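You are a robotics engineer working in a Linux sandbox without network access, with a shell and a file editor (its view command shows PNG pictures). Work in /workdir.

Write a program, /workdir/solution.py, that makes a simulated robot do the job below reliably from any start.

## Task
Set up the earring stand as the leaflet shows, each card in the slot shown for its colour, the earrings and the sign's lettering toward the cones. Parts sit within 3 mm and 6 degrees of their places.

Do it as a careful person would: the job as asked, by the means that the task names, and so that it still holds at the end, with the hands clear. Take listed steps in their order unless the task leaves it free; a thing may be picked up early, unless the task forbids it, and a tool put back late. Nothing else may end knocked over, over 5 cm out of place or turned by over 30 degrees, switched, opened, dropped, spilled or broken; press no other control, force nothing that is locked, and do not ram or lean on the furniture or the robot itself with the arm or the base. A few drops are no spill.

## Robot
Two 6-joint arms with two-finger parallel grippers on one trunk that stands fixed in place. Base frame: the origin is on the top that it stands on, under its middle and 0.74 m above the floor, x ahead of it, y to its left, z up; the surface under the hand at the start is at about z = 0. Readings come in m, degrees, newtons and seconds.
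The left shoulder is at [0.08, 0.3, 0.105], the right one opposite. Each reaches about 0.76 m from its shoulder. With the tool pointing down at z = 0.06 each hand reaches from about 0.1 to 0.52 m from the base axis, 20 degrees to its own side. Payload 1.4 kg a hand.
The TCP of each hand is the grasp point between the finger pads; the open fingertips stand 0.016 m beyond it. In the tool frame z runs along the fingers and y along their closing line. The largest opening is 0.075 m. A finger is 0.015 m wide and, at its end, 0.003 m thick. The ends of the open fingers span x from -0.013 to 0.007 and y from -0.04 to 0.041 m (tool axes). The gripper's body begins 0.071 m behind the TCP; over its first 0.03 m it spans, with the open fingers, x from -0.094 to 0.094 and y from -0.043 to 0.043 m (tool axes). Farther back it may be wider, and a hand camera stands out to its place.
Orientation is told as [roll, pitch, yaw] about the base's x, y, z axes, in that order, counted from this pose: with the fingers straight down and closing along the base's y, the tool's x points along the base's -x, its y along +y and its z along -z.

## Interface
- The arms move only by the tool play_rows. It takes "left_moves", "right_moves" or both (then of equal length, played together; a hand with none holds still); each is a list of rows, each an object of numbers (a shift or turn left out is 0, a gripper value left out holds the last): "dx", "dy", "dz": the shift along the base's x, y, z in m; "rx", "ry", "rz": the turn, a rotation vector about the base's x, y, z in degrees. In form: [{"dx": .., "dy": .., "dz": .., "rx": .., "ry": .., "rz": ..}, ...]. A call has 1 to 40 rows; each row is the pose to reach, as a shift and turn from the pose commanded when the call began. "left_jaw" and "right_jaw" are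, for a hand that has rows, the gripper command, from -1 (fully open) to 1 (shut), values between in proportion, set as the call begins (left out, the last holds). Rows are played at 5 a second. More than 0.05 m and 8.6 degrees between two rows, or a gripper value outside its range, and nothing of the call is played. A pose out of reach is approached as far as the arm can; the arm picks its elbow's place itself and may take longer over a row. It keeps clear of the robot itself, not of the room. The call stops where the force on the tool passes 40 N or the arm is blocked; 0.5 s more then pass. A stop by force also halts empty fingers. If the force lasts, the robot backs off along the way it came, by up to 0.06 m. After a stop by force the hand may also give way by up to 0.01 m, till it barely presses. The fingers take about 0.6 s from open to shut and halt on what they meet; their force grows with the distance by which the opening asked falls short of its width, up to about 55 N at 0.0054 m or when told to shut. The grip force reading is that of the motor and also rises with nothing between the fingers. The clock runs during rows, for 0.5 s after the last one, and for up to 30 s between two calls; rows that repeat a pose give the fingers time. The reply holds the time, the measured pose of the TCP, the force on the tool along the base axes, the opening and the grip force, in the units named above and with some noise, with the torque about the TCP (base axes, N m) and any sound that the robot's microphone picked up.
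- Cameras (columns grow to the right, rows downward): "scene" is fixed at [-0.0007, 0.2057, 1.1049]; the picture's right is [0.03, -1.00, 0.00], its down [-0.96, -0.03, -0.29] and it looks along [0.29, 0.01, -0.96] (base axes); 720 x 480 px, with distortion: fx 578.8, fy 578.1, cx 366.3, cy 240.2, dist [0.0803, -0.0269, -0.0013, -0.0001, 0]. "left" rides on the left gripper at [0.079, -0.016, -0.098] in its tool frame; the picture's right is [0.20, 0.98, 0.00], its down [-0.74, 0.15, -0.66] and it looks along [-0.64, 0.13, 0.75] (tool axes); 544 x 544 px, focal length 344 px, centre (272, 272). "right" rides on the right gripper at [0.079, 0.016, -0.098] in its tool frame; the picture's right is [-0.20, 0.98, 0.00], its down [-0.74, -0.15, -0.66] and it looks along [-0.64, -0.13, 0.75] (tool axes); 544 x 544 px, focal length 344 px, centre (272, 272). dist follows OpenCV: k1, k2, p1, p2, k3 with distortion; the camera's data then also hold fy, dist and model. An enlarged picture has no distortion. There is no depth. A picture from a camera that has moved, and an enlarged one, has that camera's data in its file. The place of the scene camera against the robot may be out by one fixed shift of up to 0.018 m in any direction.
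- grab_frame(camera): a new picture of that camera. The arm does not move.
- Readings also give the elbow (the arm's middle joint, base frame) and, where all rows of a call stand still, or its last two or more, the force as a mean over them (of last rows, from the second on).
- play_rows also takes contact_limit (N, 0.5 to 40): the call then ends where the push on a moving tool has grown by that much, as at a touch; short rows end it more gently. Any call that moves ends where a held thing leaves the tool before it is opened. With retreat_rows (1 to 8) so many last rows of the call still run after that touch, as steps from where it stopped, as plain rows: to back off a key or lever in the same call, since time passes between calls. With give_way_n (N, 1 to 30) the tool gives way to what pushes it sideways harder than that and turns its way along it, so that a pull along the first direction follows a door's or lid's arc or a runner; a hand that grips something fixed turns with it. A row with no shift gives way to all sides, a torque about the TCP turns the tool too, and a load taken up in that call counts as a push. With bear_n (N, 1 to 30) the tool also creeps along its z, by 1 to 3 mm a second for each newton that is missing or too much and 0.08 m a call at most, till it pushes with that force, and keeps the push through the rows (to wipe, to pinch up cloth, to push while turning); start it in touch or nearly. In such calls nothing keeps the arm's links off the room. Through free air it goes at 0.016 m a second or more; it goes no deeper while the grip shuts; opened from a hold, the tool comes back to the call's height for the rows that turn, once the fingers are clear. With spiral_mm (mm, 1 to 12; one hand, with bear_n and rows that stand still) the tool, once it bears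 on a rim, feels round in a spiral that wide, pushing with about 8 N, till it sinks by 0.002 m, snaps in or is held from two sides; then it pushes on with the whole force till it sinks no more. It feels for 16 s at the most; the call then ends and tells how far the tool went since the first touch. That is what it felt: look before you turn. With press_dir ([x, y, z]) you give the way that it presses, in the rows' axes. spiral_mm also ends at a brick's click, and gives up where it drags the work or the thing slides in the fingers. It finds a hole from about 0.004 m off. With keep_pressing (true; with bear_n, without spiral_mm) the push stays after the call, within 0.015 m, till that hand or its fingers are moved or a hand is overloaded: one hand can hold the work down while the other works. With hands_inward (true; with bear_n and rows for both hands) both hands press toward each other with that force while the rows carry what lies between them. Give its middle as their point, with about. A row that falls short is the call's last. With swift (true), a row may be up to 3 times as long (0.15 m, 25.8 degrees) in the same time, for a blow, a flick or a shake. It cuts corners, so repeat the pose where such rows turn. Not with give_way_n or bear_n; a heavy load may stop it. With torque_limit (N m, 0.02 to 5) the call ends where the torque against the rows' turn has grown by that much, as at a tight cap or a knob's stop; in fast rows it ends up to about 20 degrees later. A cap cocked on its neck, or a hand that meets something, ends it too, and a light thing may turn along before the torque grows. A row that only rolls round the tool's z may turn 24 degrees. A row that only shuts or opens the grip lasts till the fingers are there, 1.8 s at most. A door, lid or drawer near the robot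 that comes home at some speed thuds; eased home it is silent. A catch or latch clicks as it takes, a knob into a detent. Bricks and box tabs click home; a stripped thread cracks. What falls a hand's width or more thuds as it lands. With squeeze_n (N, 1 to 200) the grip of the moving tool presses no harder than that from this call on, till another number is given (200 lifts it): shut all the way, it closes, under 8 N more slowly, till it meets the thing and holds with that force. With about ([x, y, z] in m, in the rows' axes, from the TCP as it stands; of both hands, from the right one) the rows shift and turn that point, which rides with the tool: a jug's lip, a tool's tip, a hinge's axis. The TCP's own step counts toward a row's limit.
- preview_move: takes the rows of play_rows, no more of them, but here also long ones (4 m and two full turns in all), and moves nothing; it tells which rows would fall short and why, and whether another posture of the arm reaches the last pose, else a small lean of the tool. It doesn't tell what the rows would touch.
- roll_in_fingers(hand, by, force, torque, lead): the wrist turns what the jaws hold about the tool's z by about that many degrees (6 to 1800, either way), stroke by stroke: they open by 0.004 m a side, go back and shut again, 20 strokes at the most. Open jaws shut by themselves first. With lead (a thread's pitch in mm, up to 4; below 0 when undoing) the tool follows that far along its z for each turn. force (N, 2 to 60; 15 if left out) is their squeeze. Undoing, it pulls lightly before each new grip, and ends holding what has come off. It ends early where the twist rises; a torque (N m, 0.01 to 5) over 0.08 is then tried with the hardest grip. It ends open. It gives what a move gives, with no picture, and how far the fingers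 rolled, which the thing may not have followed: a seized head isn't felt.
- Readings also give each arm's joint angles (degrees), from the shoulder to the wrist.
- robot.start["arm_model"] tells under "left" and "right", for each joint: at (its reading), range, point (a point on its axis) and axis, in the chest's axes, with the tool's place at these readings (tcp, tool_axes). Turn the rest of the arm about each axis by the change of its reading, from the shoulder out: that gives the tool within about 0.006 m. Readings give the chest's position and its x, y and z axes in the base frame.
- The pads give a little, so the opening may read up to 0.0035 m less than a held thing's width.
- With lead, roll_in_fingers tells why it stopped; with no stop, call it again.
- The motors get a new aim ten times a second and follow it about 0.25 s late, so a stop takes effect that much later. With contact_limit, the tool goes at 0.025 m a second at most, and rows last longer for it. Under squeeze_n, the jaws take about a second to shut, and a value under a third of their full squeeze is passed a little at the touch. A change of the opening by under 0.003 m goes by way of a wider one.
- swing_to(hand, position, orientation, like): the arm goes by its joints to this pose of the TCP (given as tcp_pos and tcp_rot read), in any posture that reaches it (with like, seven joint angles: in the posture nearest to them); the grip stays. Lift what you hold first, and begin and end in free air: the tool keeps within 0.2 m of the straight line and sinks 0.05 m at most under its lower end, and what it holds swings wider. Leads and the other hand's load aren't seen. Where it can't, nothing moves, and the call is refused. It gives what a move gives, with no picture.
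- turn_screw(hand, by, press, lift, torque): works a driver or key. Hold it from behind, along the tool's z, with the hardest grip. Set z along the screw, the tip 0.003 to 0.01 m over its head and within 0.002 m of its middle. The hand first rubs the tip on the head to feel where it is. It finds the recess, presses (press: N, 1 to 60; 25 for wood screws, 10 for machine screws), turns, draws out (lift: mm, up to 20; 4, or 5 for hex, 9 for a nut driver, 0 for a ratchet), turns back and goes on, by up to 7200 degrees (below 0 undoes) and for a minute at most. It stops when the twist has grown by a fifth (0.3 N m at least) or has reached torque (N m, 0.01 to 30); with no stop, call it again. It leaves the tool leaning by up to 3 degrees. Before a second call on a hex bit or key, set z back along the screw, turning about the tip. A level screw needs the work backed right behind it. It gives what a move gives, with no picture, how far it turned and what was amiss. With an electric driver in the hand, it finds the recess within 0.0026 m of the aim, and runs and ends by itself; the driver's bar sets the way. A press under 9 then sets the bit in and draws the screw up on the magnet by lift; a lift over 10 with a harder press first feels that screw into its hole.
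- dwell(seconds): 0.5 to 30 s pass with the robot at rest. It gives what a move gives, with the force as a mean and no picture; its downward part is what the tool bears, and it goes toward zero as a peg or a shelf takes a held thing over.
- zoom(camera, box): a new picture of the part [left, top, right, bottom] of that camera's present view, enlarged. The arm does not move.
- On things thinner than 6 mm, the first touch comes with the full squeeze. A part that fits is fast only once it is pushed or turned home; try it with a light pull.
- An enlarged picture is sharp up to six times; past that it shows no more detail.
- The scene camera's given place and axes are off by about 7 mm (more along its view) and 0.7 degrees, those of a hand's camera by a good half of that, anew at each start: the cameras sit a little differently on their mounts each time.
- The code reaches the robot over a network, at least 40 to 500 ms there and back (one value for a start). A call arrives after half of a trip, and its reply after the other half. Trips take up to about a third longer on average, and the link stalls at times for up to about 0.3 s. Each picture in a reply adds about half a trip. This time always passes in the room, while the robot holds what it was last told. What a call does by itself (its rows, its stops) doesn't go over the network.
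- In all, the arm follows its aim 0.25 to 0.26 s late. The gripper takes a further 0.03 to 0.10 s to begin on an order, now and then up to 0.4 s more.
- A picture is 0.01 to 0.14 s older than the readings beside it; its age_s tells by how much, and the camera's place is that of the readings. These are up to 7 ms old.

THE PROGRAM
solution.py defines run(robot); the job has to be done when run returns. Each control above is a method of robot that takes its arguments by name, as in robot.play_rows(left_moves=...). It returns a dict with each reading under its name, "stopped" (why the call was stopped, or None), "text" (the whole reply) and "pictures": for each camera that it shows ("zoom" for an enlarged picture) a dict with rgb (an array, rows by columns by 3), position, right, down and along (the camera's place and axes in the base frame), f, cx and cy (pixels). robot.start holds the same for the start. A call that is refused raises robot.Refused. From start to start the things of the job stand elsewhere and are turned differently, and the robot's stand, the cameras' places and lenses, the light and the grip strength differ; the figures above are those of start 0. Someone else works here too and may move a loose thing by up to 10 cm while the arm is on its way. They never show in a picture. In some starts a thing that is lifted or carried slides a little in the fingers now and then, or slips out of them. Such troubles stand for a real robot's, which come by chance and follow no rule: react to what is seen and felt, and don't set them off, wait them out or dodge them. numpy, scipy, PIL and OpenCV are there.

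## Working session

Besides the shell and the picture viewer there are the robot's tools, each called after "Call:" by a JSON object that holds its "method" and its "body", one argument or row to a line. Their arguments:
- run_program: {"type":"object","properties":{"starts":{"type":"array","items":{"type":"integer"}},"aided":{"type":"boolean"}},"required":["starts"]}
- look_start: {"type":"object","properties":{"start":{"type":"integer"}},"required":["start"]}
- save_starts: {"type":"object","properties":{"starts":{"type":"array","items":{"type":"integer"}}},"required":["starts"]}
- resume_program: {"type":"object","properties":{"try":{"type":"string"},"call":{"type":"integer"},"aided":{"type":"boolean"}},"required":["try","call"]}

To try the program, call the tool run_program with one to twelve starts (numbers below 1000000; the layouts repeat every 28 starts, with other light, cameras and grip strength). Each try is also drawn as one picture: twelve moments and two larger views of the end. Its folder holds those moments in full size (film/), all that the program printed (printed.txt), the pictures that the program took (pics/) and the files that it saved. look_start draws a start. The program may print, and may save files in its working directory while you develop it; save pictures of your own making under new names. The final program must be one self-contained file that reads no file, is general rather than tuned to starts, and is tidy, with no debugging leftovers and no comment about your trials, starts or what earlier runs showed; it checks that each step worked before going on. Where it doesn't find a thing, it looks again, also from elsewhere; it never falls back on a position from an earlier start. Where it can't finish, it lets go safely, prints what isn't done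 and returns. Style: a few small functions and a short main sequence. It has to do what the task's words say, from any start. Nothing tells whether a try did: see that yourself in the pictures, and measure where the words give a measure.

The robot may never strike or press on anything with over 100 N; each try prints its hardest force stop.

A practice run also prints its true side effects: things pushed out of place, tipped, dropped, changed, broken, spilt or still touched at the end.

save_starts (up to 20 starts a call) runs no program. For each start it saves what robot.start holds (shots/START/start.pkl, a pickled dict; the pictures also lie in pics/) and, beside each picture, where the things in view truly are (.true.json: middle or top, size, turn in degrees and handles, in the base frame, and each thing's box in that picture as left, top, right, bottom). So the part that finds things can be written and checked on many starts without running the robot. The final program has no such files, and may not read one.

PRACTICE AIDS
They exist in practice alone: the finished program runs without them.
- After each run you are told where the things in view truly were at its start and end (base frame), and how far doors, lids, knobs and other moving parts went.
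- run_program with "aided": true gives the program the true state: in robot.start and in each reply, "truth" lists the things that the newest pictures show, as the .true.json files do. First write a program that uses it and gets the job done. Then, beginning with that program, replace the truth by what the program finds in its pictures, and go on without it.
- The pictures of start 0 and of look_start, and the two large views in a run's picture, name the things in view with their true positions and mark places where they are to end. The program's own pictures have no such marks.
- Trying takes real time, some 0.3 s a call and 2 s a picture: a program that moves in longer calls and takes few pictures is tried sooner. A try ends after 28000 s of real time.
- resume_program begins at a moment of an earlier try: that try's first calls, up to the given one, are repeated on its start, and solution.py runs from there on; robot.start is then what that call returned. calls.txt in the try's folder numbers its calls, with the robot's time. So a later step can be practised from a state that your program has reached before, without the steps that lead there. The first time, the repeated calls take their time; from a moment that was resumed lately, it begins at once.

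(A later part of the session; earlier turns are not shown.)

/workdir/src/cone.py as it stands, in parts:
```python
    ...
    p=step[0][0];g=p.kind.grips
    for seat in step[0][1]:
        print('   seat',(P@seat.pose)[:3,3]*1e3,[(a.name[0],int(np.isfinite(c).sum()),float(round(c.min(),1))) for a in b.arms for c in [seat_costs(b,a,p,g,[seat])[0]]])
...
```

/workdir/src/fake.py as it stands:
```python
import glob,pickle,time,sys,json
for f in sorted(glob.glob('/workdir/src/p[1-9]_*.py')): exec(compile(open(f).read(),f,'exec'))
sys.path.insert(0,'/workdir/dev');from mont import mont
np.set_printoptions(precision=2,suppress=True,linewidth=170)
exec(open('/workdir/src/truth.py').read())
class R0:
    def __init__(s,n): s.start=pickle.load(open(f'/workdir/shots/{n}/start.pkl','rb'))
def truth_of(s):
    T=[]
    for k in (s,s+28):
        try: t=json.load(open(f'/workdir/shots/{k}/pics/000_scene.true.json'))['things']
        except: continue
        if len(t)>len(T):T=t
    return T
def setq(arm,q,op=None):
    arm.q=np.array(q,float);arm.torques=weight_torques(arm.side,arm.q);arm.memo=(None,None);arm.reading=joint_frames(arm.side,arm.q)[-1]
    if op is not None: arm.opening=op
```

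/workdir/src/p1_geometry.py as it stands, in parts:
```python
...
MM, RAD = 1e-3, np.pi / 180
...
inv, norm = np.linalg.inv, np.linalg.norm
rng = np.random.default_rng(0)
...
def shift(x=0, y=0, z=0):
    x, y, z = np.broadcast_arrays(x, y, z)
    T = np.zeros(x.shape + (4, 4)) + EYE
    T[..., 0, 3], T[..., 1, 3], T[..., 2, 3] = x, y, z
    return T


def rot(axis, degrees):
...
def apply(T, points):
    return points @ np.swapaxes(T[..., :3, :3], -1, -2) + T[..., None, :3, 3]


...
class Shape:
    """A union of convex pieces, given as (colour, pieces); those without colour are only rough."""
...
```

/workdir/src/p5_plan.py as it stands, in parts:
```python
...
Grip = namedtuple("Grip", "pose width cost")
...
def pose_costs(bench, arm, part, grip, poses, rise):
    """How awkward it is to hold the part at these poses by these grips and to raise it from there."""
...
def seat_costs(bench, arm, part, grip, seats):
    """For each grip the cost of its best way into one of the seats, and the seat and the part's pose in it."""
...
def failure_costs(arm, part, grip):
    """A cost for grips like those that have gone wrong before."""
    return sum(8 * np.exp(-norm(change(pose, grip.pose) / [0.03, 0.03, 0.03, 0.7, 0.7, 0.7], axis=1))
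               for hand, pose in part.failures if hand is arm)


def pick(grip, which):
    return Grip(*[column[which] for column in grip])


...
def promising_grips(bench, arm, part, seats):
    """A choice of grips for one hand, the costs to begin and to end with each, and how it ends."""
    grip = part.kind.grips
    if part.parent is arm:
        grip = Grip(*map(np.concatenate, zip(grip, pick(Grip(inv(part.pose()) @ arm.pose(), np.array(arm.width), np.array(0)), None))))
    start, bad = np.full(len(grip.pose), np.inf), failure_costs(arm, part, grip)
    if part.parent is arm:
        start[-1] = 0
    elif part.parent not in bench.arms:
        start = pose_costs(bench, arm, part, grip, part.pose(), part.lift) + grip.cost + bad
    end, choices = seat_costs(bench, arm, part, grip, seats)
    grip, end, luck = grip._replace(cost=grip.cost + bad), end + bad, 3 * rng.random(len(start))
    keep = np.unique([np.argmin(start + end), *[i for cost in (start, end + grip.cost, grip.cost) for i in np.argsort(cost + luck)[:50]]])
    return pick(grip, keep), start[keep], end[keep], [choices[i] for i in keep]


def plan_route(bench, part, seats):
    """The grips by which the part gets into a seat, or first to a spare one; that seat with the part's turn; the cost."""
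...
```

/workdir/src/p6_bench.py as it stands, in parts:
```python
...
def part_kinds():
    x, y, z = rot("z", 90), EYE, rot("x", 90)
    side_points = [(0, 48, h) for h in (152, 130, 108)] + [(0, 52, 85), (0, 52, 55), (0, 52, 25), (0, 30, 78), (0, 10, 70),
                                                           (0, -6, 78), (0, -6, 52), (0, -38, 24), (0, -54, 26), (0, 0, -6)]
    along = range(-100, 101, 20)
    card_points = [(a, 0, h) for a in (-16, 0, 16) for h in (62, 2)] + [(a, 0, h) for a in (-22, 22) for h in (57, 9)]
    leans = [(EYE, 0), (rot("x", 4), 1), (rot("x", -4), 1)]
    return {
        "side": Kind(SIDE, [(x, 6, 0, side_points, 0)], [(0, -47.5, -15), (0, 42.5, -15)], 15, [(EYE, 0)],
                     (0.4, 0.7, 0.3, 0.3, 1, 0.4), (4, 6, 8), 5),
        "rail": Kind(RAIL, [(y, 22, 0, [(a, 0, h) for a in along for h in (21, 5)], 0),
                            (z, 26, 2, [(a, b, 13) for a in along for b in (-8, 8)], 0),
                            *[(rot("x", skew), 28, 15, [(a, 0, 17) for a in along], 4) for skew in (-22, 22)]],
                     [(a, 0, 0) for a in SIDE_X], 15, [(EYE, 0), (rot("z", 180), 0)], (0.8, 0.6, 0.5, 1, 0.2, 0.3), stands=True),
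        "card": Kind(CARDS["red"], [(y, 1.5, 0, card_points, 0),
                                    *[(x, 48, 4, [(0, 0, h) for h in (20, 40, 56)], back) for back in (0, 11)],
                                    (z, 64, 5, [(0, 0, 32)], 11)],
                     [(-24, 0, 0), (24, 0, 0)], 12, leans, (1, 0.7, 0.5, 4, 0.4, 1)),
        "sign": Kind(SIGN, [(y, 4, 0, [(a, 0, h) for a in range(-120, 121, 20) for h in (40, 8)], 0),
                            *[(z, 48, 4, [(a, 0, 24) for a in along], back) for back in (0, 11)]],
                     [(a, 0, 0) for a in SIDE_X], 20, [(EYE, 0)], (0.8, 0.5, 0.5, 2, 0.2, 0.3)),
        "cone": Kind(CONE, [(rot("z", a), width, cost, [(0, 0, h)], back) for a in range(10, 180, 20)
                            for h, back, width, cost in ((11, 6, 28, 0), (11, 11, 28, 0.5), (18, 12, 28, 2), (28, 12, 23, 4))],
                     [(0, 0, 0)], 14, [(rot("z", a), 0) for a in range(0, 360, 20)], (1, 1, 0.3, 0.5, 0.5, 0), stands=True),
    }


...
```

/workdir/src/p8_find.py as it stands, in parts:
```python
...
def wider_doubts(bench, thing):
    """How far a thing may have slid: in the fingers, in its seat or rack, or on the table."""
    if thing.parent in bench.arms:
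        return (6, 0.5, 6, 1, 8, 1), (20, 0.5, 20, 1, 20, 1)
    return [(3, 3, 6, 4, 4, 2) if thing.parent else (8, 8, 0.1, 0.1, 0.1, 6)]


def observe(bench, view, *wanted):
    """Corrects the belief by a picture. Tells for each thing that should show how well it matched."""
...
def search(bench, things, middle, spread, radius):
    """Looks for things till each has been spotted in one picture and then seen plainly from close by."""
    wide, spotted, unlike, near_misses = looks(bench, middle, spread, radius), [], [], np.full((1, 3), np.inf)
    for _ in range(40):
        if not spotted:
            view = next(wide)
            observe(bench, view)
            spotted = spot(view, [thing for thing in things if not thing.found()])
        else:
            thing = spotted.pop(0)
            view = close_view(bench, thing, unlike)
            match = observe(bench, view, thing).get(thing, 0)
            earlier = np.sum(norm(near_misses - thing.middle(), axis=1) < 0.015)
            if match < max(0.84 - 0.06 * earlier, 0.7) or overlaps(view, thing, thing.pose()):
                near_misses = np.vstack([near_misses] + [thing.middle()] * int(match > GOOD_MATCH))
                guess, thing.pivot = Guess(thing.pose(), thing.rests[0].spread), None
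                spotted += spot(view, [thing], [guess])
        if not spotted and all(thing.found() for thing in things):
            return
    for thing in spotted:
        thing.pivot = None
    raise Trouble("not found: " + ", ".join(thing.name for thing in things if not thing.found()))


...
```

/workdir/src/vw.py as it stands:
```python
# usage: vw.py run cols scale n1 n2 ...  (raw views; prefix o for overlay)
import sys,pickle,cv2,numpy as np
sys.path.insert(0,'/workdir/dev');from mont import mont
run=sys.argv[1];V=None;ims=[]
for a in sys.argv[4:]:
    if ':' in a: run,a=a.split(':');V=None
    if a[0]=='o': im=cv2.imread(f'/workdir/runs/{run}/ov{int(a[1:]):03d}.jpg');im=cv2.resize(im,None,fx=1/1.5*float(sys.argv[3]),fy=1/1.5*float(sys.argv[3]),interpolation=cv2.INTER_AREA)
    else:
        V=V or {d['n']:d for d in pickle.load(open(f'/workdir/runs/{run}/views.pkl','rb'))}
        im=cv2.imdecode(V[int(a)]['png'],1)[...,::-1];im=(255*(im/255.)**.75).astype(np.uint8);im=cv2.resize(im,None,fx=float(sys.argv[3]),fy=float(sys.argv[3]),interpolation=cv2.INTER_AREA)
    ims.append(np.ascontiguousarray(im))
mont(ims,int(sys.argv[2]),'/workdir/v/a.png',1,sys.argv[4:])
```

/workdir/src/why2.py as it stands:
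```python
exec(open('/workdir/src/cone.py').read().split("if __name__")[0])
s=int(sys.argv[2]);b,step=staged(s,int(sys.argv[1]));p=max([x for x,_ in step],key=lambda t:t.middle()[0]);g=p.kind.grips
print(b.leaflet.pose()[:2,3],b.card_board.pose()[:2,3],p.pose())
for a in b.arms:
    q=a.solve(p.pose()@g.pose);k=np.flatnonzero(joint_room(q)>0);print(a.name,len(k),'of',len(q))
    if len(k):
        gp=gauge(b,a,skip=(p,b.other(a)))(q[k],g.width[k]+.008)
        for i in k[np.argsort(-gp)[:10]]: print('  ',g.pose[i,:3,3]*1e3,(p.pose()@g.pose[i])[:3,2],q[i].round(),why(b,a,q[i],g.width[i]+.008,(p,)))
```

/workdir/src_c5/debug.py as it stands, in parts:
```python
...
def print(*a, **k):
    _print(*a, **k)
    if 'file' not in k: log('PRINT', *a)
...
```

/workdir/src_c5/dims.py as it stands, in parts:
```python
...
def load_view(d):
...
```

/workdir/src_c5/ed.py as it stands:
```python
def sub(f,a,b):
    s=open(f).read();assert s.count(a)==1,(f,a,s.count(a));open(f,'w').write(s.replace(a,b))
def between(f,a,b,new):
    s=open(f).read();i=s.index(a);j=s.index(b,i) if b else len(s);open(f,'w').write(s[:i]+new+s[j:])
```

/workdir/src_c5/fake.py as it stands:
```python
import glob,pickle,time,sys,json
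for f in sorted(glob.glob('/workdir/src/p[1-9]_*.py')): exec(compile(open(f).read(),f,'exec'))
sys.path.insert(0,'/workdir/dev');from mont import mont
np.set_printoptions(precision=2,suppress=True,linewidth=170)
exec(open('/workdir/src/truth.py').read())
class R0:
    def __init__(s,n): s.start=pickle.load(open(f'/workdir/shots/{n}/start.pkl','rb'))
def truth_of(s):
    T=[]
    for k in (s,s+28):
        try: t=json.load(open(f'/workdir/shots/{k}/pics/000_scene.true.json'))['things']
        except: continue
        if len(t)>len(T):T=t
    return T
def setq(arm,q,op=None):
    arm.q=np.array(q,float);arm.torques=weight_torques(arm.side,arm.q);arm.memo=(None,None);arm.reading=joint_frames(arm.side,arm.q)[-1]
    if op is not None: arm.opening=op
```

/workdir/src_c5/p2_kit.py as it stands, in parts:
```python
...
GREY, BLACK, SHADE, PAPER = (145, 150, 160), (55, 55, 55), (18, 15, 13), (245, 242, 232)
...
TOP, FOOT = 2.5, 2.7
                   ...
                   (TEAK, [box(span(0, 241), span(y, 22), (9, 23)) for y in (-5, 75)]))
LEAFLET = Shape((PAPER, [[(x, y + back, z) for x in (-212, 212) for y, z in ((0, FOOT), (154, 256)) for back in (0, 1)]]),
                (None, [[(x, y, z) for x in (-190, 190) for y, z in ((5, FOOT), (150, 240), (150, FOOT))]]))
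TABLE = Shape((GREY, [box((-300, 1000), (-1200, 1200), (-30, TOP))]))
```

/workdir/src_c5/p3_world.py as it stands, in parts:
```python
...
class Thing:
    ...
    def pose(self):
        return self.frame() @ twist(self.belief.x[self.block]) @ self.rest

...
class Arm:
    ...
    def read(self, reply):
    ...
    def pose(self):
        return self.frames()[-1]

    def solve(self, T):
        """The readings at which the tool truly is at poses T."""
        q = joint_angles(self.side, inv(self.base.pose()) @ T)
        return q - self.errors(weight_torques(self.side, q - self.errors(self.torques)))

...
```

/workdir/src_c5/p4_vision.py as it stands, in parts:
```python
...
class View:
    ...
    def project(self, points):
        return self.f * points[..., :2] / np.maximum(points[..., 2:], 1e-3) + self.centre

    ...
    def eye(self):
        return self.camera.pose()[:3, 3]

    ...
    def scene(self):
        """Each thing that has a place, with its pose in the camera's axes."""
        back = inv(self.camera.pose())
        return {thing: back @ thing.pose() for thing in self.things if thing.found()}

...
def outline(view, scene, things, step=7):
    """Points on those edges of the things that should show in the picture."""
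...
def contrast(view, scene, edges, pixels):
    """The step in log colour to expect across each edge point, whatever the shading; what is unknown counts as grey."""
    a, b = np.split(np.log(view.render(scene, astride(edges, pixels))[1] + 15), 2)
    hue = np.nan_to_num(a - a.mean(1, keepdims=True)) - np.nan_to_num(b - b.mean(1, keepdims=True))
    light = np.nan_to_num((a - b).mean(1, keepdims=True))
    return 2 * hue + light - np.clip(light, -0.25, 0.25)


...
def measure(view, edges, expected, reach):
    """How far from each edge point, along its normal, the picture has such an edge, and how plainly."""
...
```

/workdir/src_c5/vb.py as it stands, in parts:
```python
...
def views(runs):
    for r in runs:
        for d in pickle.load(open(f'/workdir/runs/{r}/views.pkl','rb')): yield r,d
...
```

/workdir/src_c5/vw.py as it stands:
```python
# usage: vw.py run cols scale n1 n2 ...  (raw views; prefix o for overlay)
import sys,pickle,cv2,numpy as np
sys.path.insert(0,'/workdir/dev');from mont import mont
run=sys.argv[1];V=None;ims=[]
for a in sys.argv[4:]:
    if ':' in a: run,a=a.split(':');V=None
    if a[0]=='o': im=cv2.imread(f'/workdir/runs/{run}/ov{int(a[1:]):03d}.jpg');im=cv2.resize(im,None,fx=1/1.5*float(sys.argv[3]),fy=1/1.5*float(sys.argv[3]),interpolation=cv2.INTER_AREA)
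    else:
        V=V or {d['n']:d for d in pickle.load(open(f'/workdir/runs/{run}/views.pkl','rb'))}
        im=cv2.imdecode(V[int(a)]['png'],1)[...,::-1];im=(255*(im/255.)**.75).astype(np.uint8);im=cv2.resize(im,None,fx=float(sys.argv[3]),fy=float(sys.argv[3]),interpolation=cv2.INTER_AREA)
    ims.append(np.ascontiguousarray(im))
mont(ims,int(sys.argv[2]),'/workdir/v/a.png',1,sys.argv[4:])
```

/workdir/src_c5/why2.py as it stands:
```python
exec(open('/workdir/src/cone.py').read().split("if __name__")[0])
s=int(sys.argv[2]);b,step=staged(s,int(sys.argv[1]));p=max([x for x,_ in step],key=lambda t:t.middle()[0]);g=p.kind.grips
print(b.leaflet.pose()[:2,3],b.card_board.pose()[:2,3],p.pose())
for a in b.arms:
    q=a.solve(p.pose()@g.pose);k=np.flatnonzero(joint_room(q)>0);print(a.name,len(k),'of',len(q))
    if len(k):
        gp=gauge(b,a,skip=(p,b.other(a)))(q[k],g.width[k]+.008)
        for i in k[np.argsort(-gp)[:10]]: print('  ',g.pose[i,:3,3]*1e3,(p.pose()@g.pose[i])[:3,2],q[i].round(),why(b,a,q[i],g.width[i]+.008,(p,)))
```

```bash
cd /workdir/src; export OMP_NUM_THREADS=1; sed -i 's/\[:10\]\]: print/[:7]]: print/; s/for a in b.arms:/for a in b.arms[(s!=13):(s!=13)+1]:/' why2.py; python why2.py 6 15; python why2.py 6 14;python why2.py 1 13; grep -E "FOUND cone|spotted.*leaf" ../runs/016_start14/log.txt ../runs/016_start3/log.txt ../runs/017_start2/log.txt; python - <<'E'
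import pickle,numpy as np,glob
np.set_printoptions(precision=0,suppress=True)
for r in sorted(glob.glob('/workdir/runs/01[67]_*/views.pkl')):
    v=pickle.load(open(r,'rb'))[-1];d={n:T for n,T,p in v['things']};L=d['leaflet'];C=d['card board']
    print(r[14:-10],(L[:2,3]-C[:2,3])*1e3,np.degrees(np.arctan2(L[1,0],L[0,0])).round(1),[ (T[:3,3]*1e3,T[:3,2]*100) for n,T,p in v['things'] if n=='cone' and T[2,2]<.5])
E
```

```text
[0.51 0.08] [ 0.34 -0.21] [[-0.34  0.23  0.91  0.52]
 [ 0.94  0.08  0.33 -0.16]
 [ 0.    0.97 -0.24  0.02]
 [ 0.    0.    0.    1.  ]]
right 204 of 1432
   [-3.26  8.95  5.5 ] [ 0.17  0.38 -0.91] [ 9. 49. 58. 58. 20.  1.] leaflet 1 fence 1
   [-3.55  9.77 12.  ] [ 0.17  0.38 -0.91] [ 9. 51. 54. 59. 20.  0.] leaflet 0 fence 0
   [-2.66  7.31  3.22] [ 0.41  0.41 -0.82] [ 9. 33. 88. 27. 20. -5.] leaflet 7 fence -0
   [-2.9   7.97  9.51] [ 0.41  0.41 -0.82] [ 9. 34. 86. 28. 20. -5.] leaflet 6 fence -1
   [0.   7.78 3.22] [ 0.48  0.18 -0.86] [16. 31. 89. 27.  2.  3.] leaflet -1 fence 6
   [2.66 7.31 3.22] [ 0.58 -0.05 -0.82] [ 23.  31.  91.  23. -16.  12.] card board 18 leaflet -3 fence -0
   [0.   4.24 6.76] [ 0.48  0.18 -0.86] [16. 32. 88. 27.  2.  3.] card board 20 leaflet -4 fence 2
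[0.51 0.03] [ 0.34 -0.26] [[ 0.36  0.23  0.91  0.49]
 [ 0.93 -0.09 -0.35 -0.18]
 [ 0.    0.97 -0.24  0.02]
 [ 0.    0.    0.    1.  ]]
right 230 of 1432
   [-3.26  8.95  5.5 ] [ 0.38  0.17 -0.91] [  9.  28.  93.  33.   6. -39.] card board 11 leaflet 1 fence 1
   [0.   5.5  1.47] [ 0.67 -0.26 -0.69] [ 24.  21. 110.  11. -31. -35.] plinth 5 card board 1 leaflet 1 side 19 sign 19 fence 5
   [-2.66  7.31  3.22] [ 0.58  0.04 -0.82] [ 14.  20. 109.  14.  -6. -43.] card board 8 leaflet 2 fence -0
   [0.   7.78 3.22] [ 0.48 -0.18 -0.86] [ 19.  28.  94.  32. -20. -36.] card board 13 leaflet -0 rail 14 fence 6
   [-1.88  5.17  1.47] [ 0.74 -0.1  -0.67] [ 19.  16. 122.  -5. -20. -45.] plinth 1 card board 5 leaflet 3 side 18 fence -1
   [-2.9   7.97  9.51] [ 0.58  0.04 -0.82] [ 13.  21. 108.  14.  -5. -43.] card board 13 leaflet -1 fence -1
   [0.   6.   7.61] [ 0.67 -0.26 -0.69] [ 23.  22. 109.  10. -30. -34.] plinth 7 card board 0 leaflet -2 fence 4
[0.51 0.23] [ 0.34 -0.06] [[ 0.14 -0.99  0.    0.61]
 [ 0.99  0.14  0.    0.61]
 [ 0.    0.    1.    0.  ]
 [ 0.    0.    0.    1.  ]]
left 260 of 1128
   [-40.   0.  21.] [ 0.12  0.86 -0.5 ] [16. 60. 48. 35. 53. 49.] leaflet -19 fence -24
   [-60.   0.  21.] [ 0.12  0.86 -0.5 ] [14. 58. 52. 35. 54. 52.] leaflet -31 fence -24
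   [-60.   0.   5.] [ 0.1   0.7  -0.71] [17. 72. 20. 63. 40. 56.] leaflet -31 fence -11
   [-100.    8.   13.] [0.14 0.99 0.  ] [  6.  61.  99. -72.  76.  90.] plinth -10 part board -3 leaflet -34 fence -35
   [-80.   0.  21.] [ 0.07  0.5  -0.87] [  12.   66.   34.   67.   28. -112.] leaflet -35 fence 4
   [-60.   8.  13.] [0.8 0.6 0. ] [ 15.  59. 106. -77.  22. -90.] plinth -31 part board -28 leaflet -24 sign -18 fence -35
   [-80.   0.   5.] [ 0.07  0.5  -0.87] [  12.   66.   37.   63.   28. -112.] leaflet -37 fence -12
../runs/016_start14/log.txt:[6|49|18]    spotted part board [347.6 349.6  14.8] yaw -90 up 1.00 card board [ 350.  -267.3   12.9] yaw -90 up 1.00 plinth [328.3  47.8  19.4] yaw -90 up 1.00 leaflet [607.2  34.6 129.4] yaw -90 up 1.00
../runs/016_start14/log.txt:[69|373|96] FOUND cone [ 155.5 -152.7   28.1] yaw -165 up 1.00
../runs/016_start14/log.txt:[69|373|96] FOUND cone [ 513.1 -183.7   10.2] yaw 61 up -0.24
../runs/016_start3/log.txt:[6|55|17]    spotted card board [350.  -76.4  12.8] yaw -90 up 1.00 plinth [350.6 230.4  19.4] yaw 12 up 1.00 leaflet [612.  218.9 129.4] yaw -92 up 1.00 part board [340.3 526.2  14.8] yaw -90 up 1.00
../runs/016_start3/log.txt:[63|353|84] FOUND cone [ 396.  -225.    27.1] yaw 71 up 1.00
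../runs/016_start3/log.txt:[63|353|84] FOUND cone [ 279.5 -277.2    9.6] yaw -31 up -0.24
../runs/017_start2/log.txt:[6|58|17]    spotted card board [353.3 -76.9  12.8] yaw -90 up 1.00 part board [344.4 529.2  14.8] yaw -94 up 1.00 plinth [286.8 199.   19.3] yaw 17 up 1.00 leaflet [591.  200.7 129.4] yaw -90 up 1.00
../runs/017_start2/log.txt:[16|117|30]    spotted leaflet [596.7 213.5 129.4] yaw -92 up 1.00
../runs/017_start2/log.txt:[60|338|72] FOUND cone [137.6 -17.6  28.4] yaw 100 up 1.00
../runs/017_start2/log.txt:[60|338|72] FOUND cone [ 146.5 -162.    10.7] yaw -96 up -0.28
016_start11 [180. 304.] -90.1 []
016_start14 [178. 302.] -89.4 [(array([ 490., -171.,   17.]), array([ 85., -47., -24.]))]
016_start16 [165. 296.] -89.7 []
016_start23 [178. 306.] -89.4 []
016_start3 [183. 295.] -92.2 [(array([ 293., -255.,   16.]), array([-50., -83., -24.]))]
016_start5 [180. 300.] -90.0 []
017_start0 [160. 297.] -91.7 []
017_start2 [176. 281.] -90.3 []
017_start21 [175. 303.] -91.6 []
017_start9 [169. 283.] -88.3 []
```

```bash
cd /workdir/src; cat dims.py vo.py overlay.py; python - <<'E'
exec(open('/workdir/src/fake.py').read())
for r in ['017_start0','017_start9','017_start21','016_start14']:
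    V=pickle.load(open(f'/workdir/runs/{r}/views.pkl','rb'));out=[]
    for v in V[8:]:
        d={n:T for n,T,p in v['things']}
        if 'leaflet' not in d or v['cam']=='scene': continue
        P=apply(inv(v['T'])@d['leaflet'],np.array([[.212,0,.003],[.212,.154,.256],[-.212,0,.003],[-.212,.154,.256]]));u=v['f']*P[:,:2]/P[:,2:]+v['c']
        ok=(P[:,2]>0)&(u>10).all(1)&(u[:,0]<534)&(u[:,1]<300)
        if ok.any(): out.append('%d:%s'%(v['n'],''.join(map(str,np.flatnonzero(ok)))))
    print(r,*out)
E
```

```text
# usage: dims.py name reach runs...   per-plane offsets of a shape from saved views
exec(open('/workdir/src/fake.py').read())
SH={'plinth':PLINTH,'side':SIDE,'rail':RAIL,'sign':SIGN,'cone':CONE,'part board':PART_BOARD,'card board':CARD_BOARD,'leaflet':LEAFLET,'table':TABLE,'fixtures':FIXTURES}
SH.update({c+' card':s for c,s in CARDS.items()})
class FA:
    def __init__(s,sp): s.sp=sp
    def spheres(s): return s.sp
def load_view(d):
    B=Belief();cam=Thing(B,d['cam']).put(None,d['T'],np.zeros(6));arms=[FA(s) for s in d['spheres']];T=[];nf=0
    for n,P,par in d['things']:
        if n=='finger': sh=finger_shape(1-2*(nf%2));nf+=1
        elif n in SH: sh=SH[n]
        else: continue
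        t=Thing(B,n,sh).put(None,P,np.zeros(6));t.par=par;T.append(t)
    if d['cam']!='scene':
        k=('left','right').index(d['cam']);m,r=arms[k].sp;arms[k]=FA((m[r>.035],r[r>.035]))
    img=d['rgb'] if 'rgb' in d else cv2.imdecode(d['png'],1)
    return View(dict(rgb=img,f=d['f'],cx=d['c'][0]+.5,cy=d['c'][1]+.5),cam,T,arms)
if __name__=='__main__':
    name,reach=sys.argv[1],float(sys.argv[2]);rows=[];keys={}
    for run in sys.argv[3:]:
      for d in pickle.load(open(run+'/views.pkl','rb')):
        v=load_view(d);sc=v.scene()
        for t in v.things:
            if not (t.name==name or name=='card' and t.name.endswith(' card')): continue
            e=outline(v,sc,[t],4)
            if len(e.points)<30: continue
            off,w=measure(v,e,contrast(v,sc,e,1.5),reach)
            if (w>.2).mean()<.5: continue
            L=apply(inv(sc[t]),e.points);E=t.shape.edges;a,b=E[:,0],E[:,1]
            k=(cdist(L,a)+cdist(L,b)-norm(a-b,axis=1)).argmin(1)
            P=e.points;ac=np.c_[e.normals,-(e.normals*P[:,:2]).sum(1)/P[:,2]]*v.f/P[:,2:];acl=ac@sc[t][:3,:3]
            n1,n2=E[k,2],E[k,3];c=(n1*n2).sum(1,keepdims=True)
            g=[((n1-c*n2)/(1-c*c)*acl).sum(1)*MM,((n2-c*n1)/(1-c*c)*acl).sum(1)*MM]
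            ids=[[keys.setdefault((*(nn.round(2)+0.),round(nn@l*1e3,1)),len(keys)) for nn,l in zip(n,L)] for n in (n1,n2)]
            rows.append((np.c_[acl*MM*.7,np.cross(L-t.shape.middle,acl)*RAD*.3],np.array(ids),np.array(g),off,w/(1+len(w)/150),P[:,2]/v.f/MM))
    K=len(keys);x=np.zeros(K+1);X=[np.zeros(6) for r in rows]
    for width in (reach,reach,reach/2,reach/2,1,1,.7,.7):
        H=np.eye(K+1)/9;G=np.zeros(K+1);sv=[]
        for r,p in zip(rows,X):
            J,ids,g,off,w,px=r;A=np.zeros((len(w),K+1));A[np.arange(len(w)),ids[0]]+=g[0];A[np.arange(len(w)),ids[1]]+=g[1]
            W=w/(1+((off-J@p-A@x)/width)**2)**2/.3
            C=inv(J.T*W@J+np.eye(6));AJ=A.T*W@J
            H+=A.T*W@A-AJ@C@AJ.T;G+=A.T*W@off-AJ@C@(J.T*W@off);sv.append((C,AJ,J.T*W@off))
        x=np.linalg.solve(H,G);X=[C@(q-AJ.T@x) for C,AJ,q in sv]
    sd=np.sqrt(np.diag(inv(H)));print(name,len(rows),'views')
    for k,i in sorted(keys.items(),key=lambda kv:(np.abs(kv[0][:3]).argmax(),kv[0][3]*np.sum(kv[0][:3]))):
        if sd[i]<1:
            n=np.array(k[:3]);ax=abs(n).argmax()
            if abs(n[ax])>.999: print('%s%s %.1f>%.1f(%.1f)'%('+-'[int(n[ax]<0)],'xyz'[ax],k[3]*n[ax],(k[3]+x[i])*n[ax],sd[i]),end=' | ')
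            else: print(n,k[3],'%+.1f(%.1f)'%(x[i],sd[i]),end=' | ')
    print()
# vo.py cols scale run:n ...  refit saved views and show overlays
NOMAIN=1;exec(open('/workdir/src/vb.py').read())
ims=[]
for a in sys.argv[3:]:
    r,n=a.split(':');d=[d for _,d in views([r]) if d['n']==int(n)][0];v=rebuild(d);T=[t for t in v.things if t.name not in('table','finger','leaflet')];m={}
    for t in T:
        c=shift(*t.shape.middle);t.put(None,t.pose()@c,np.array([1.5,1.5,1.5,.8,.8,.8]),inv(c));m.update(align(v,[t]))
    print(a,' '.join('%s%.0f'%(t.name[:4],x*100) for t,x in m.items()));ims.append(overlay(v,T,float(sys.argv[2])))
mont(ims,int(sys.argv[1]),'/workdir/v/a.png',1,sys.argv[3:])
def overlay(view, things, s=1.5):
    im = cv2.resize((255 * (view.image[..., ::-1] / 255.) ** 0.7).astype(np.uint8), None, fx=s, fy=s, interpolation=cv2.INTER_CUBIC)
    scene = view.scene(); things = [t for t in things if t in scene]
    e = outline(view, scene, things, 5)
    if len(e.points):
        r, w = measure(view, e, contrast(view, scene, e, 1.5), 2)
        for u, a, b in zip(e.pixels, r, w):
            cv2.circle(im, tuple(int(x) for x in ((u + 0.5) * s - 0.5) * 16), 16, (0, 255, 0) if b > 0.2 and abs(a) < 1 else (0, 0, 255), -1, cv2.LINE_AA, 4)
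    return im
017_start0 11:0 24:02 27:2 29:2 31:2 32:2 35:0 37:0 39:0 40:0 46:2 49:2 59:0 60:0 62:13 64:13 66:13 67:13 68:023 69:023 70:2 72:2 74:2 76:02 77:02 78:2 80:2 82:2 83:2 86:0 87:2 89:1 91:2 93:2 95:2 96:23 97:0 98:0 99:2 101:2 103:2 104:2 107:0 109:0 111:0 112:0 114:02 115:02 116:2 118:2 120:2 121:2 124:0 126:0 128:0 129:0 130:0 133:3 134:3 136:23 138:23 139:3 140:0 141:0 142:0 143:02 145:02 147:02 148:02 150:0
017_start9 9:2 11:0 14:2 15:0 26:02 29:2 30:2 39:2 41:2 43:2 44:2 57:0 58:0 62:01 63:0 68:0 69:0 70:0 73:0 74:0 75:2 77:2 79:2 80:2 81:2 83:2 85:2 87:2 88:2 89:02 90:0 91:2 93:2 95:2 96:2 97:0 100:01 102:01 104:0 105:01 106:0 107:0 108:2 110:2 112:2 113:2 114:0 115:0 116:2 118:2 120:2 121:2 122:0 123:0 129:2 130:0 131:0 132:2 134:2 136:2 137:2 155:0
017_start21 10:0 14:0 16:2 22:0 24:0 33:0 38:23 39:0 41:0 44:02 65:02 67:2 70:2 75:02 77:02 79:02 80:2 83:2 85:2 87:2 88:2 91:2 93:2 95:2 96:2 97:0 99:0 110:02 115:0 118:02 120:0 123:02 124:0 125:0 126:02 128:02 130:0 131:02 134:2 136:2 138:2 139:2 140:2 142:0 147:0 166:2
016_start14 9:0 10:0 17:2 27:0
```

```bash
cd /workdir/src; python vw.py 017_start0 4 0.8 o62 o68 o96 o143 017_start9:o62 o100 o26 017_start21:o38
```

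```text
(no output)
```

View /workdir/v/a.png

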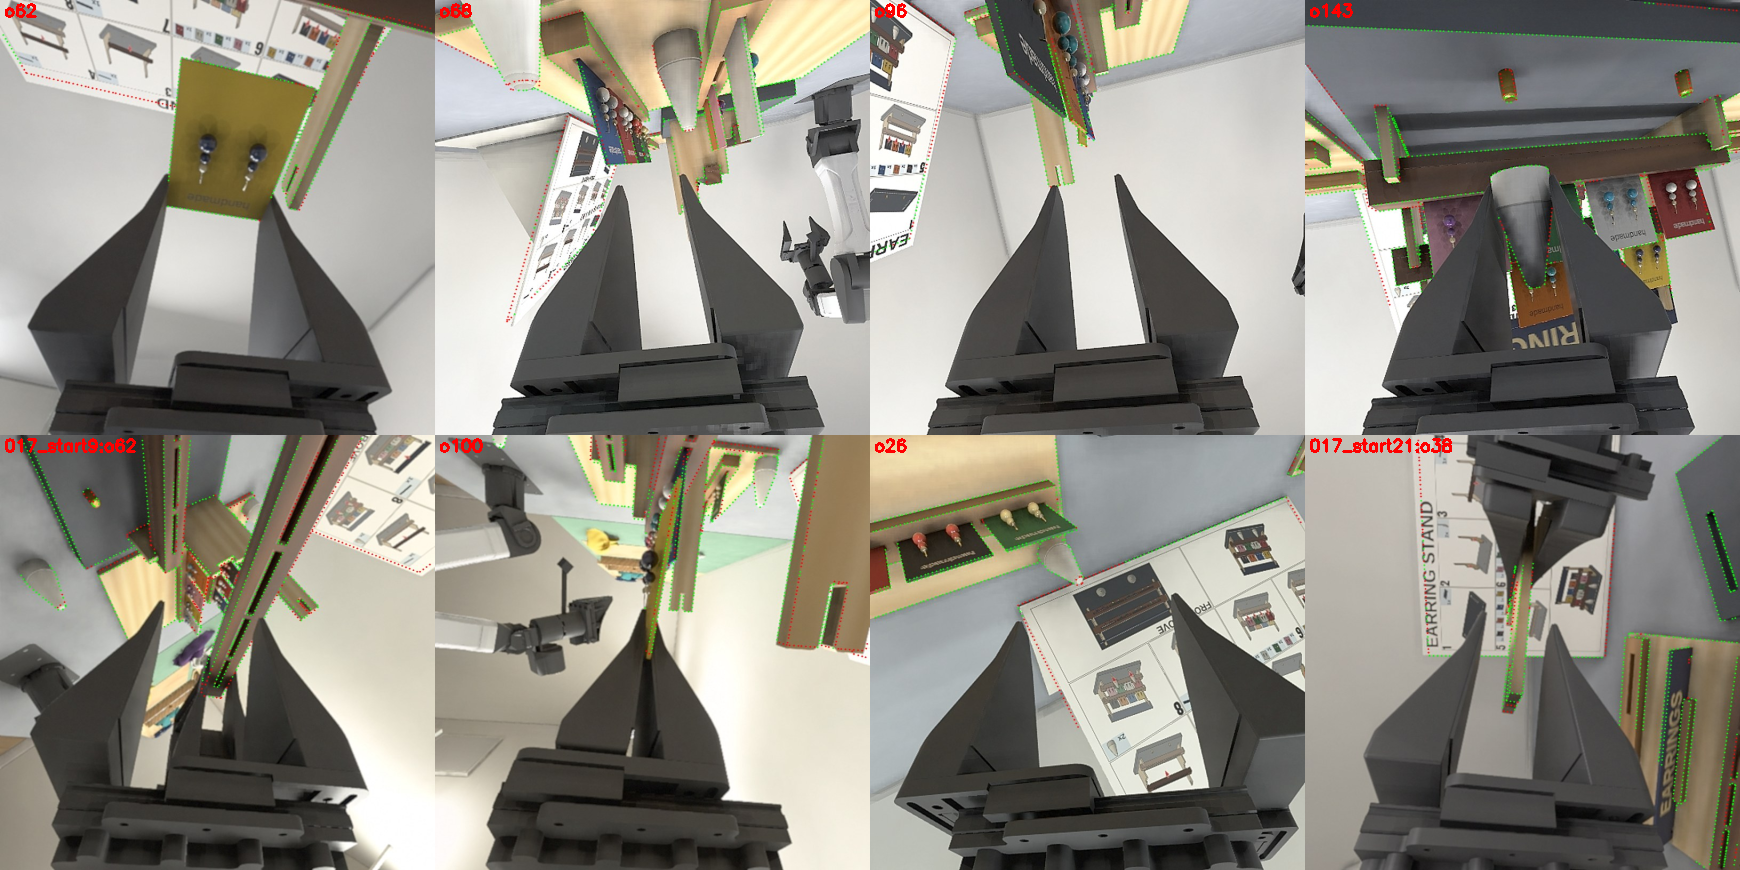

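```bash
cd /workdir/src; export OMP_NUM_THREADS=1; cat > leaf.py <<'E'
exec(open('/workdir/src/dims.py').read().split("if __name__")[0])
def mk(p): return Shape((PAPER,[[(x,y+back,z) for x in (-p[0],p[0]) for y,z in ((0,FOOT),(p[1],p[2])) for back in (0,1)]]))
for r in sys.argv[1:]:
    V=[d for d in pickle.load(open(f'/workdir/runs/{r}/views.pkl','rb'))[10:] if d['cam']!='scene'][::2];V=[load_view(d) for d in V]
    L0=[t for t in V[-1].things if t.name=='leaflet'][0].pose();C=[t for t in V[-1].things if t.name=='card board'][0].pose()
    x=np.array([212,154,260,0,0,0.])
    P=lambda x:L0@shift(x[3]*MM,x[4]*MM)@rot('z',x[5])
    for reach in (10,8,5,3,2):
        S=mk(x);rows=[]
        for v in V:
            t=[t for t in v.things if t.name=='leaflet'][0];t.shape=S;t.pivot=P(x);sc=v.scene();e=outline(v,sc,[t],8)
            if len(e.points)<5: continue
            off,w=measure(v,e,contrast(v,sc,e,1.5),reach);l=apply(inv(sc[t]),e.points)*1e3;u=(l[:,2]-FOOT)/(x[2]-FOOT)
            def px(y): 
                m=l+np.c_[l[:,0]/x[0]*(y[0]-x[0]),u*(y[1]-x[1]),u*(y[2]-x[2])];return (v.project(apply(inv(v.camera.pose())@P(y),m*MM))*e.normals).sum(1)
            J=np.transpose([(px(x+d*.01)-px(x))/.01 for d in np.eye(6)]);rows.append(np.c_[J,off,w])
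        R=np.vstack(rows);J,off,w=R[:,:6],R[:,6],R[:,7];dx=np.zeros(6)
        for wd in (reach,reach/2,reach/3,1):
            W=w/(1+((off-J@dx)/wd)**2)**2;dx=np.linalg.solve(J.T*W@J+np.eye(6)*.1,J.T*W@off)
        x=x+dx
    L=P(x);print(r,x,'rel',(L[:2,3]-C[:2,3])*1e3,'cb',C[:2,3]*1e3,np.degrees(np.arctan2(L[1,0],L[0,0])).round(1),'inl %.2f'%np.mean((w>.2)&(abs(off-J@dx)<1)),flush=True)
E
python leaf.py 017_start0 017_start9 017_start21 017_start2
```

```text
017_start0 [207.21 147.74 265.97   2.86   4.92  -0.71] rel [164.61 293.9 ] cb [347.   -57.46] -92.4 inl 0.59
017_start9 [210.93 148.64 265.16  -3.34  -0.35   0.37] rel [168.33 286.34] cb [ 331.12 -263.89] -87.9 inl 0.70
017_start21 [211.2  144.71 266.44   0.7    3.25   0.18] rel [178.15 302.58] cb [ 339.23 -260.93] -91.4 inl 0.79
017_start2 [208.9  144.8  264.44  -2.27  -2.29   0.38] rel [174.01 282.83] cb [341.35 -67.23] -89.9 inl 0.62
```

```bash
cd /workdir/src; export OMP_NUM_THREADS=1; python - <<'E'
exec(open('ed.py').read())
sub('p2_kit.py',"for x in (-212, 212) for y, z in ((0, FOOT), (154, 256))","for x in (-210.5, 210.5) for y, z in ((0, FOOT), (146, 265.5))")
sub('p2_kit.py',"for x in (-190, 190) for y, z in ((5, FOOT), (150, 240), (150, FOOT))","for x in (-170, 170) for y, z in ((5, FOOT), (140, 245), (140, FOOT))")
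sub('p8_find.py',"match = observe(bench, view, thing).get(thing, 0)\n            earlier","match = observe(bench, view, *{thing: 0, bench.leaflet: 0}).get(thing, 0)\n            earlier")
sub('p6_bench.py',"for a in range(10, 180, 20)\n","for a in range(0, 180, 10)\n")
sub('p6_bench.py',"((11, 6, 28, 0), (11, 11, 28, 0.5), (18, 12, 28, 2), (28, 12, 23, 4))","((11, 6, 28, 0), (11, 10, 28, 0.5), (9, 12.5, 28, 2), (17, 12.5, 28, 2), (28, 12, 23, 4))")
sub('p6_bench.py',"""*[(rot("x", skew), 28, 15, [(a, 0, 17) for a in along], 4) for skew in (-22, 22)]],""",
"""*[(rot("x", skew), 30, 12 + abs(skew) / 5, [(a, -skew / 10, 20) for a in range(-120, 121, 20)], 3)
                              for skew in (-32, -20, 20, 32)]],""")
sub('p5_plan.py',"""    end, choices = seat_costs(bench, arm, part, grip, seats)
    grip, end, luck = grip._replace(cost=grip.cost + bad), end + bad, 3 * rng.random(len(start))
""","""    grip, luck = grip._replace(cost=grip.cost + bad), 3 * rng.random(len(start))
    k = np.argsort(np.minimum(start - 2, grip.cost + 30 * (np.argsort(np.argsort(start)) > 150)) + luck)[:6000 // len(part.kind.turns)]
    end, choices = seat_costs(bench, arm, part, pick(grip, k), seats)
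    grip, start, end, luck = pick(grip, k), start[k], end + (bad + 0 * luck)[k], luck[k]
""")
E
python - <<'E'
exec(open('/workdir/src/ed.py').read())
between('/workdir/src/p5_plan.py','def promising_grips(','def plan_route(','''def promising_grips(bench, arm, part, seats):
    """A choice of grips for one hand, the costs to begin and to end with each, and how it ends."""
    def best(count, *costs):
        return np.unique([np.argsort(cost + 3 * rng.random(len(cost)))[:count] for cost in costs])

    grip = part.kind.grips
    if part.parent is arm:
        grip = Grip(*map(np.concatenate, zip(grip, pick(Grip(inv(part.pose()) @ arm.pose(), np.array(arm.width), np.array(0)), None))))
    start = np.full(len(grip.pose), np.inf)
    if part.parent is arm:
        start[-1] = 0
    elif part.parent not in bench.arms:
        start = pose_costs(bench, arm, part, grip, part.pose(), part.lift) + grip.cost + failure_costs(arm, part, grip)
    k = best(3000 // len(part.kind.turns), start, grip.cost)
    grip, start = pick(grip, k), start[k]
    end, choices = seat_costs(bench, arm, part, grip, seats)
    grip, end = grip._replace(cost=grip.cost + failure_costs(arm, part, grip)), end + failure_costs(arm, part, grip)
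    k = np.union1d(best(50, start, end + grip.cost, grip.cost), np.argmin(start + end))
    return pick(grip, k), start[k], end[k], [choices[i] for i in k]


''')
E
sed -i 's/    for seat in step\[0\]\[1\]:/    for seat in []:/' cone.py
(python cone.py 6 14 15 6 2 3 2>&1 | grep -v seat > /tmp/a.txt &  (python cone.py 1 13; python why2.py 1 13;python why2.py 6 14; python why2.py 6 15) 2>&1 | grep -v Trying > /tmp/b.txt; wait); cat /tmp/a.txt /tmp/b.txt
```

```text
14 plinth [319.  54.] yaw -90
   part [ 160. -152.   27.] up 1.0 [('l', 257, 0.0), ('r', 424, 0.0)] [('l', 2.8), ('l', 2.8)] 11s
   part [ 516.18 -186.07    9.47] up -0.2 [('l', 0, inf), ('r', 6, 1.9)] [('rl', 13.6), ('rl', 13.6)] 30s
15 plinth [306.  82.] yaw 10
   part [ 547.19 -155.93    9.47] up -0.2 [('l', 0, inf), ('r', 2, 2.4)] [('rl', 14.0), ('rl', 14.2)] 27s
   part [ 114. -139.   27.] up 1.0 [('l', 227, 0.0), ('r', 379, 0.0)] [('l', 2.8), ('r', 3.3)] 13s
6 plinth [239.  47.] yaw -175
   part [ 456. -339.   36.] up 1.0 [('l', 0, inf), ('r', 411, 0.0)] [('r', 5.0), ('r', 3.6)] 8s
   part [ 577. -220.   27.] up 1.0 [('l', 0, inf), ('r', 15, 0.9)] [('r', 6.0), ('r', 8.4)] 16s
2 plinth [282. 216.] yaw 18
   part [ 144.16 -158.12    9.47] up -0.2 [('l', 28, 0.8), ('r', 96, 0.6)] [('rl', 12.0), ('rl', 12.8)] 22s
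   part [134. -15.  27.] up 1.0 [('l', 262, 0.0), ('r', 320, 0.0)] [('r', 3.3), ('r', 3.9)] 11s
3 plinth [338. 247.] yaw 12
   part [ 277.19 -270.96    9.47] up -0.2 [('l', 0, inf), ('r', 35, 0.6)] [('rl', 13.5), ('rl', 14.0)] 23s
   part [ 393. -218.   27.] up 1.0 [('l', 12, 0.1), ('r', 439, 0.0)] [('r', 3.6), ('r', 4.5)] 7s
13 plinth [304. 240.] yaw -90
   part [607.   607.    13.03] up 1.0 [('l', 0, inf), ('r', 0, inf)] [(None, inf)] 3s
   part [154.   462.    19.02] up 1.0 [('l', 134, 0.5), ('r', 0, inf)] [('l', 1.6)] 2s
[0.51 0.23] [ 0.34 -0.06] [[ 0.14 -0.99  0.    0.61]
 [ 0.99  0.14  0.    0.61]
 [ 0.    0.    1.    0.  ]
 [ 0.    0.    0.    1.  ]]
left 304 of 1424
   [-120.      3.03   22.82] [ 0.34 -0.05 -0.94] [ 27.  67.  25.  70. -11.  57.] leaflet 6 fence 1
   [-22.12   2.73  21.99] [ 0.34  0.67 -0.66] [23. 50. 64. 23. 29. 56.] leaflet 19 fence 0
   [-42.12   2.73  21.99] [ 0.34  0.67 -0.66] [21. 48. 68. 22. 30. 58.] leaflet 8 fence 0
   [-40.78   2.99  22.72] [ 0.36  0.21 -0.91] [  22.   52.   58.   44.    4. -118.] leaflet 11 fence -0
   [-1.5   2.89 22.44] [ 0.36  0.45 -0.81] [29. 64. 32. 48. 13. 54.] leaflet 17 fence -0
   [-21.5    2.89  22.44] [ 0.36  0.45 -0.81] [28. 58. 44. 43. 14. 56.] leaflet -1 fence -0
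   [-41.5    2.89  22.44] [ 0.36  0.45 -0.81] [26. 54. 52. 40. 15. 57.] leaflet -3 fence -0
[0.51 0.03] [ 0.34 -0.26] [[ 0.36  0.23  0.91  0.49]
 [ 0.93 -0.09 -0.35 -0.18]
 [ 0.    0.97 -0.24  0.02]
 [ 0.    0.    0.    1.  ]]
right 606 of 3728
   [-1.53  8.7   0.16] [ 0.53 -0.07 -0.85] [ 17.  23. 102.  24. -13. -40.] card board 10 leaflet 3 rail 17 fence 5
   [-3.7  10.17  2.75] [ 0.38  0.17 -0.91] [  9.  28.  93.  33.   6. -39.] card board 11 leaflet 4 fence 3
   [ 0.    6.25 -1.83] [ 0.67 -0.26 -0.69] [ 24.  21. 111.  11. -31. -35.] plinth 4 card board 3 leaflet 3 side 18 sign 18 fence 7
   [0.   8.84 0.16] [ 0.48 -0.18 -0.86] [ 20.  27.  94.  33. -20. -36.] card board 12 leaflet 2 rail 13 fence 8
   [-1.09  6.16 -1.83] [ 0.7  -0.18 -0.69] [ 22.  17. 117.   4. -25. -40.] plinth 2 card board 5 leaflet 5 side 19 fence 4
   [-3.02  8.31  0.16] [ 0.58  0.04 -0.82] [ 14.  19. 110.  15.  -6. -43.] card board 9 leaflet 5 fence 2
   [1.53 8.7  0.16] [ 0.44 -0.3  -0.85] [ 23.  32.  86.  41. -27. -34.] card board 15 leaflet 1 rail 9 sign 15 fence 5
[0.51 0.08] [ 0.34 -0.21] [[-0.34  0.23  0.91  0.52]
 [ 0.94  0.08  0.33 -0.16]
 [ 0.    0.97 -0.24  0.02]
 [ 0.    0.    0.    1.  ]]
right 545 of 3728
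   [-3.7  10.17  2.75] [ 0.17  0.38 -0.91] [ 9. 48. 59. 58. 20.  1.] leaflet 4 fence 3
   [-3.02  8.31  0.16] [ 0.41  0.41 -0.82] [ 9. 32. 88. 27. 20. -5.] leaflet 10 fence 2
   [-3.7  10.17 10.75] [ 0.17  0.38 -0.91] [ 9. 50. 55. 59. 20.  0.] leaflet 3 fence 1
   [-5.41  9.38  2.75] [ 0.14  0.51 -0.85] [ 6. 50. 58. 58. 30. -1.] leaflet 10 fence 0
   [-2.96  8.14  6.  ] [ 0.17  0.38 -0.91] [ 9. 49. 58. 58. 20.  1.] leaflet 2 fence -0
   [-3.02  8.31  8.16] [ 0.41  0.41 -0.82] [ 9. 34. 86. 28. 20. -5.] leaflet 8 fence -0
   [1.53 8.7  0.16] [ 0.53  0.06 -0.85] [19. 30. 91. 26. -7.  8.] leaflet -1 fence 5
```

```bash
cd /workdir/src; export OMP_NUM_THREADS=1; python - <<'E'
exec(open('ed.py').read())
sub('p6_bench.py',"""*[(rot("x", skew), 30, 12 + abs(skew) / 5, [(a, -skew / 10, 20) for a in range(-120, 121, 20)], 3)
                              for skew in (-32, -20, 20, 32)]],""","""*[(rot("x", skew), 27, 15, [(a, -skew / 7, 25) for a in along], 3) for skew in (-20, 20)]],""")
sub('p8_find.py',"        return (6, 0.5, 6, 1, 8, 1), (20, 0.5, 20, 1, 20, 1)","        return (6, 0.5, 6, 1, 8, 1), (3, 1, 3, 10, 5, 10), (20, 0.5, 20, 1, 20, 1)")
sub('p8_find.py',"*{thing: 0, bench.leaflet: 0}","*dict.fromkeys((thing, bench.leaflet))")
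E
python cone.py 1 13; python why2.py 1 13; ./build.sh overlay.py debug.py; cat /workdir/runs/017_start0/calls.txt | tail -3; ls /workdir/runs/017_start0 | grep -v jpg; du -sh /workdir/runs; df -h /workdir | tail -1; free -m
```

```text
13 plinth [304. 240.] yaw -90
   part [607.   607.    13.03] up 1.0 [('l', 2, 6.4), ('r', 0, inf)] [('lr', 31.1)] 5s
   part [154.   462.    19.02] up 1.0 [('l', 100, 0.4), ('r', 0, inf)] [('l', 1.6)] 2s
[0.51 0.23] [ 0.34 -0.06] [[ 0.14 -0.99  0.    0.61]
 [ 0.99  0.14  0.    0.61]
 [ 0.    0.    1.    0.  ]
 [ 0.    0.    0.    1.  ]]
left 280 of 1248
   [-22.12   3.58  26.99] [ 0.34  0.67 -0.66] [23. 50. 63. 24. 29. 56.] leaflet 16 fence 6
   [-42.12   3.58  26.99] [ 0.34  0.67 -0.66] [22. 47. 68. 23. 30. 58.] leaflet 6 fence 6
   [-1.5   3.75 27.44] [ 0.36  0.45 -0.81] [29. 64. 31. 49. 13. 54.] leaflet 17 fence 5
   [-21.5    3.75  27.44] [ 0.36  0.45 -0.81] [28. 58. 43. 44. 14. 56.] leaflet -2 fence 5
   [-41.5    3.75  27.44] [ 0.36  0.45 -0.81] [26. 53. 51. 40. 15. 57.] leaflet -6 fence 5
   [-61.5    3.75  27.44] [ 0.36  0.45 -0.81] [24. 50. 57. 38. 16. 59.] leaflet -8 fence 5
   [-100.78    3.85   27.72] [ 0.36  0.21 -0.91] [25. 53. 49. 51.  2. 60.] leaflet -10 fence 5
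1940 /workdir/solution.py
480 1248.5 s zoom
481 1255.9 s play_rows
482 1256.0 s grab_frame
calls.txt
film
film.png
log.txt
pics
printed.txt
solution.py
views.pkl
1.3G	/workdir/runs
/dev/vda        252G  2.9G   79G   4% /
               total        used        free      shared  buff/cache   available
Mem:            3987         404        3418          13         387        3582
Swap:              0           0           0
```

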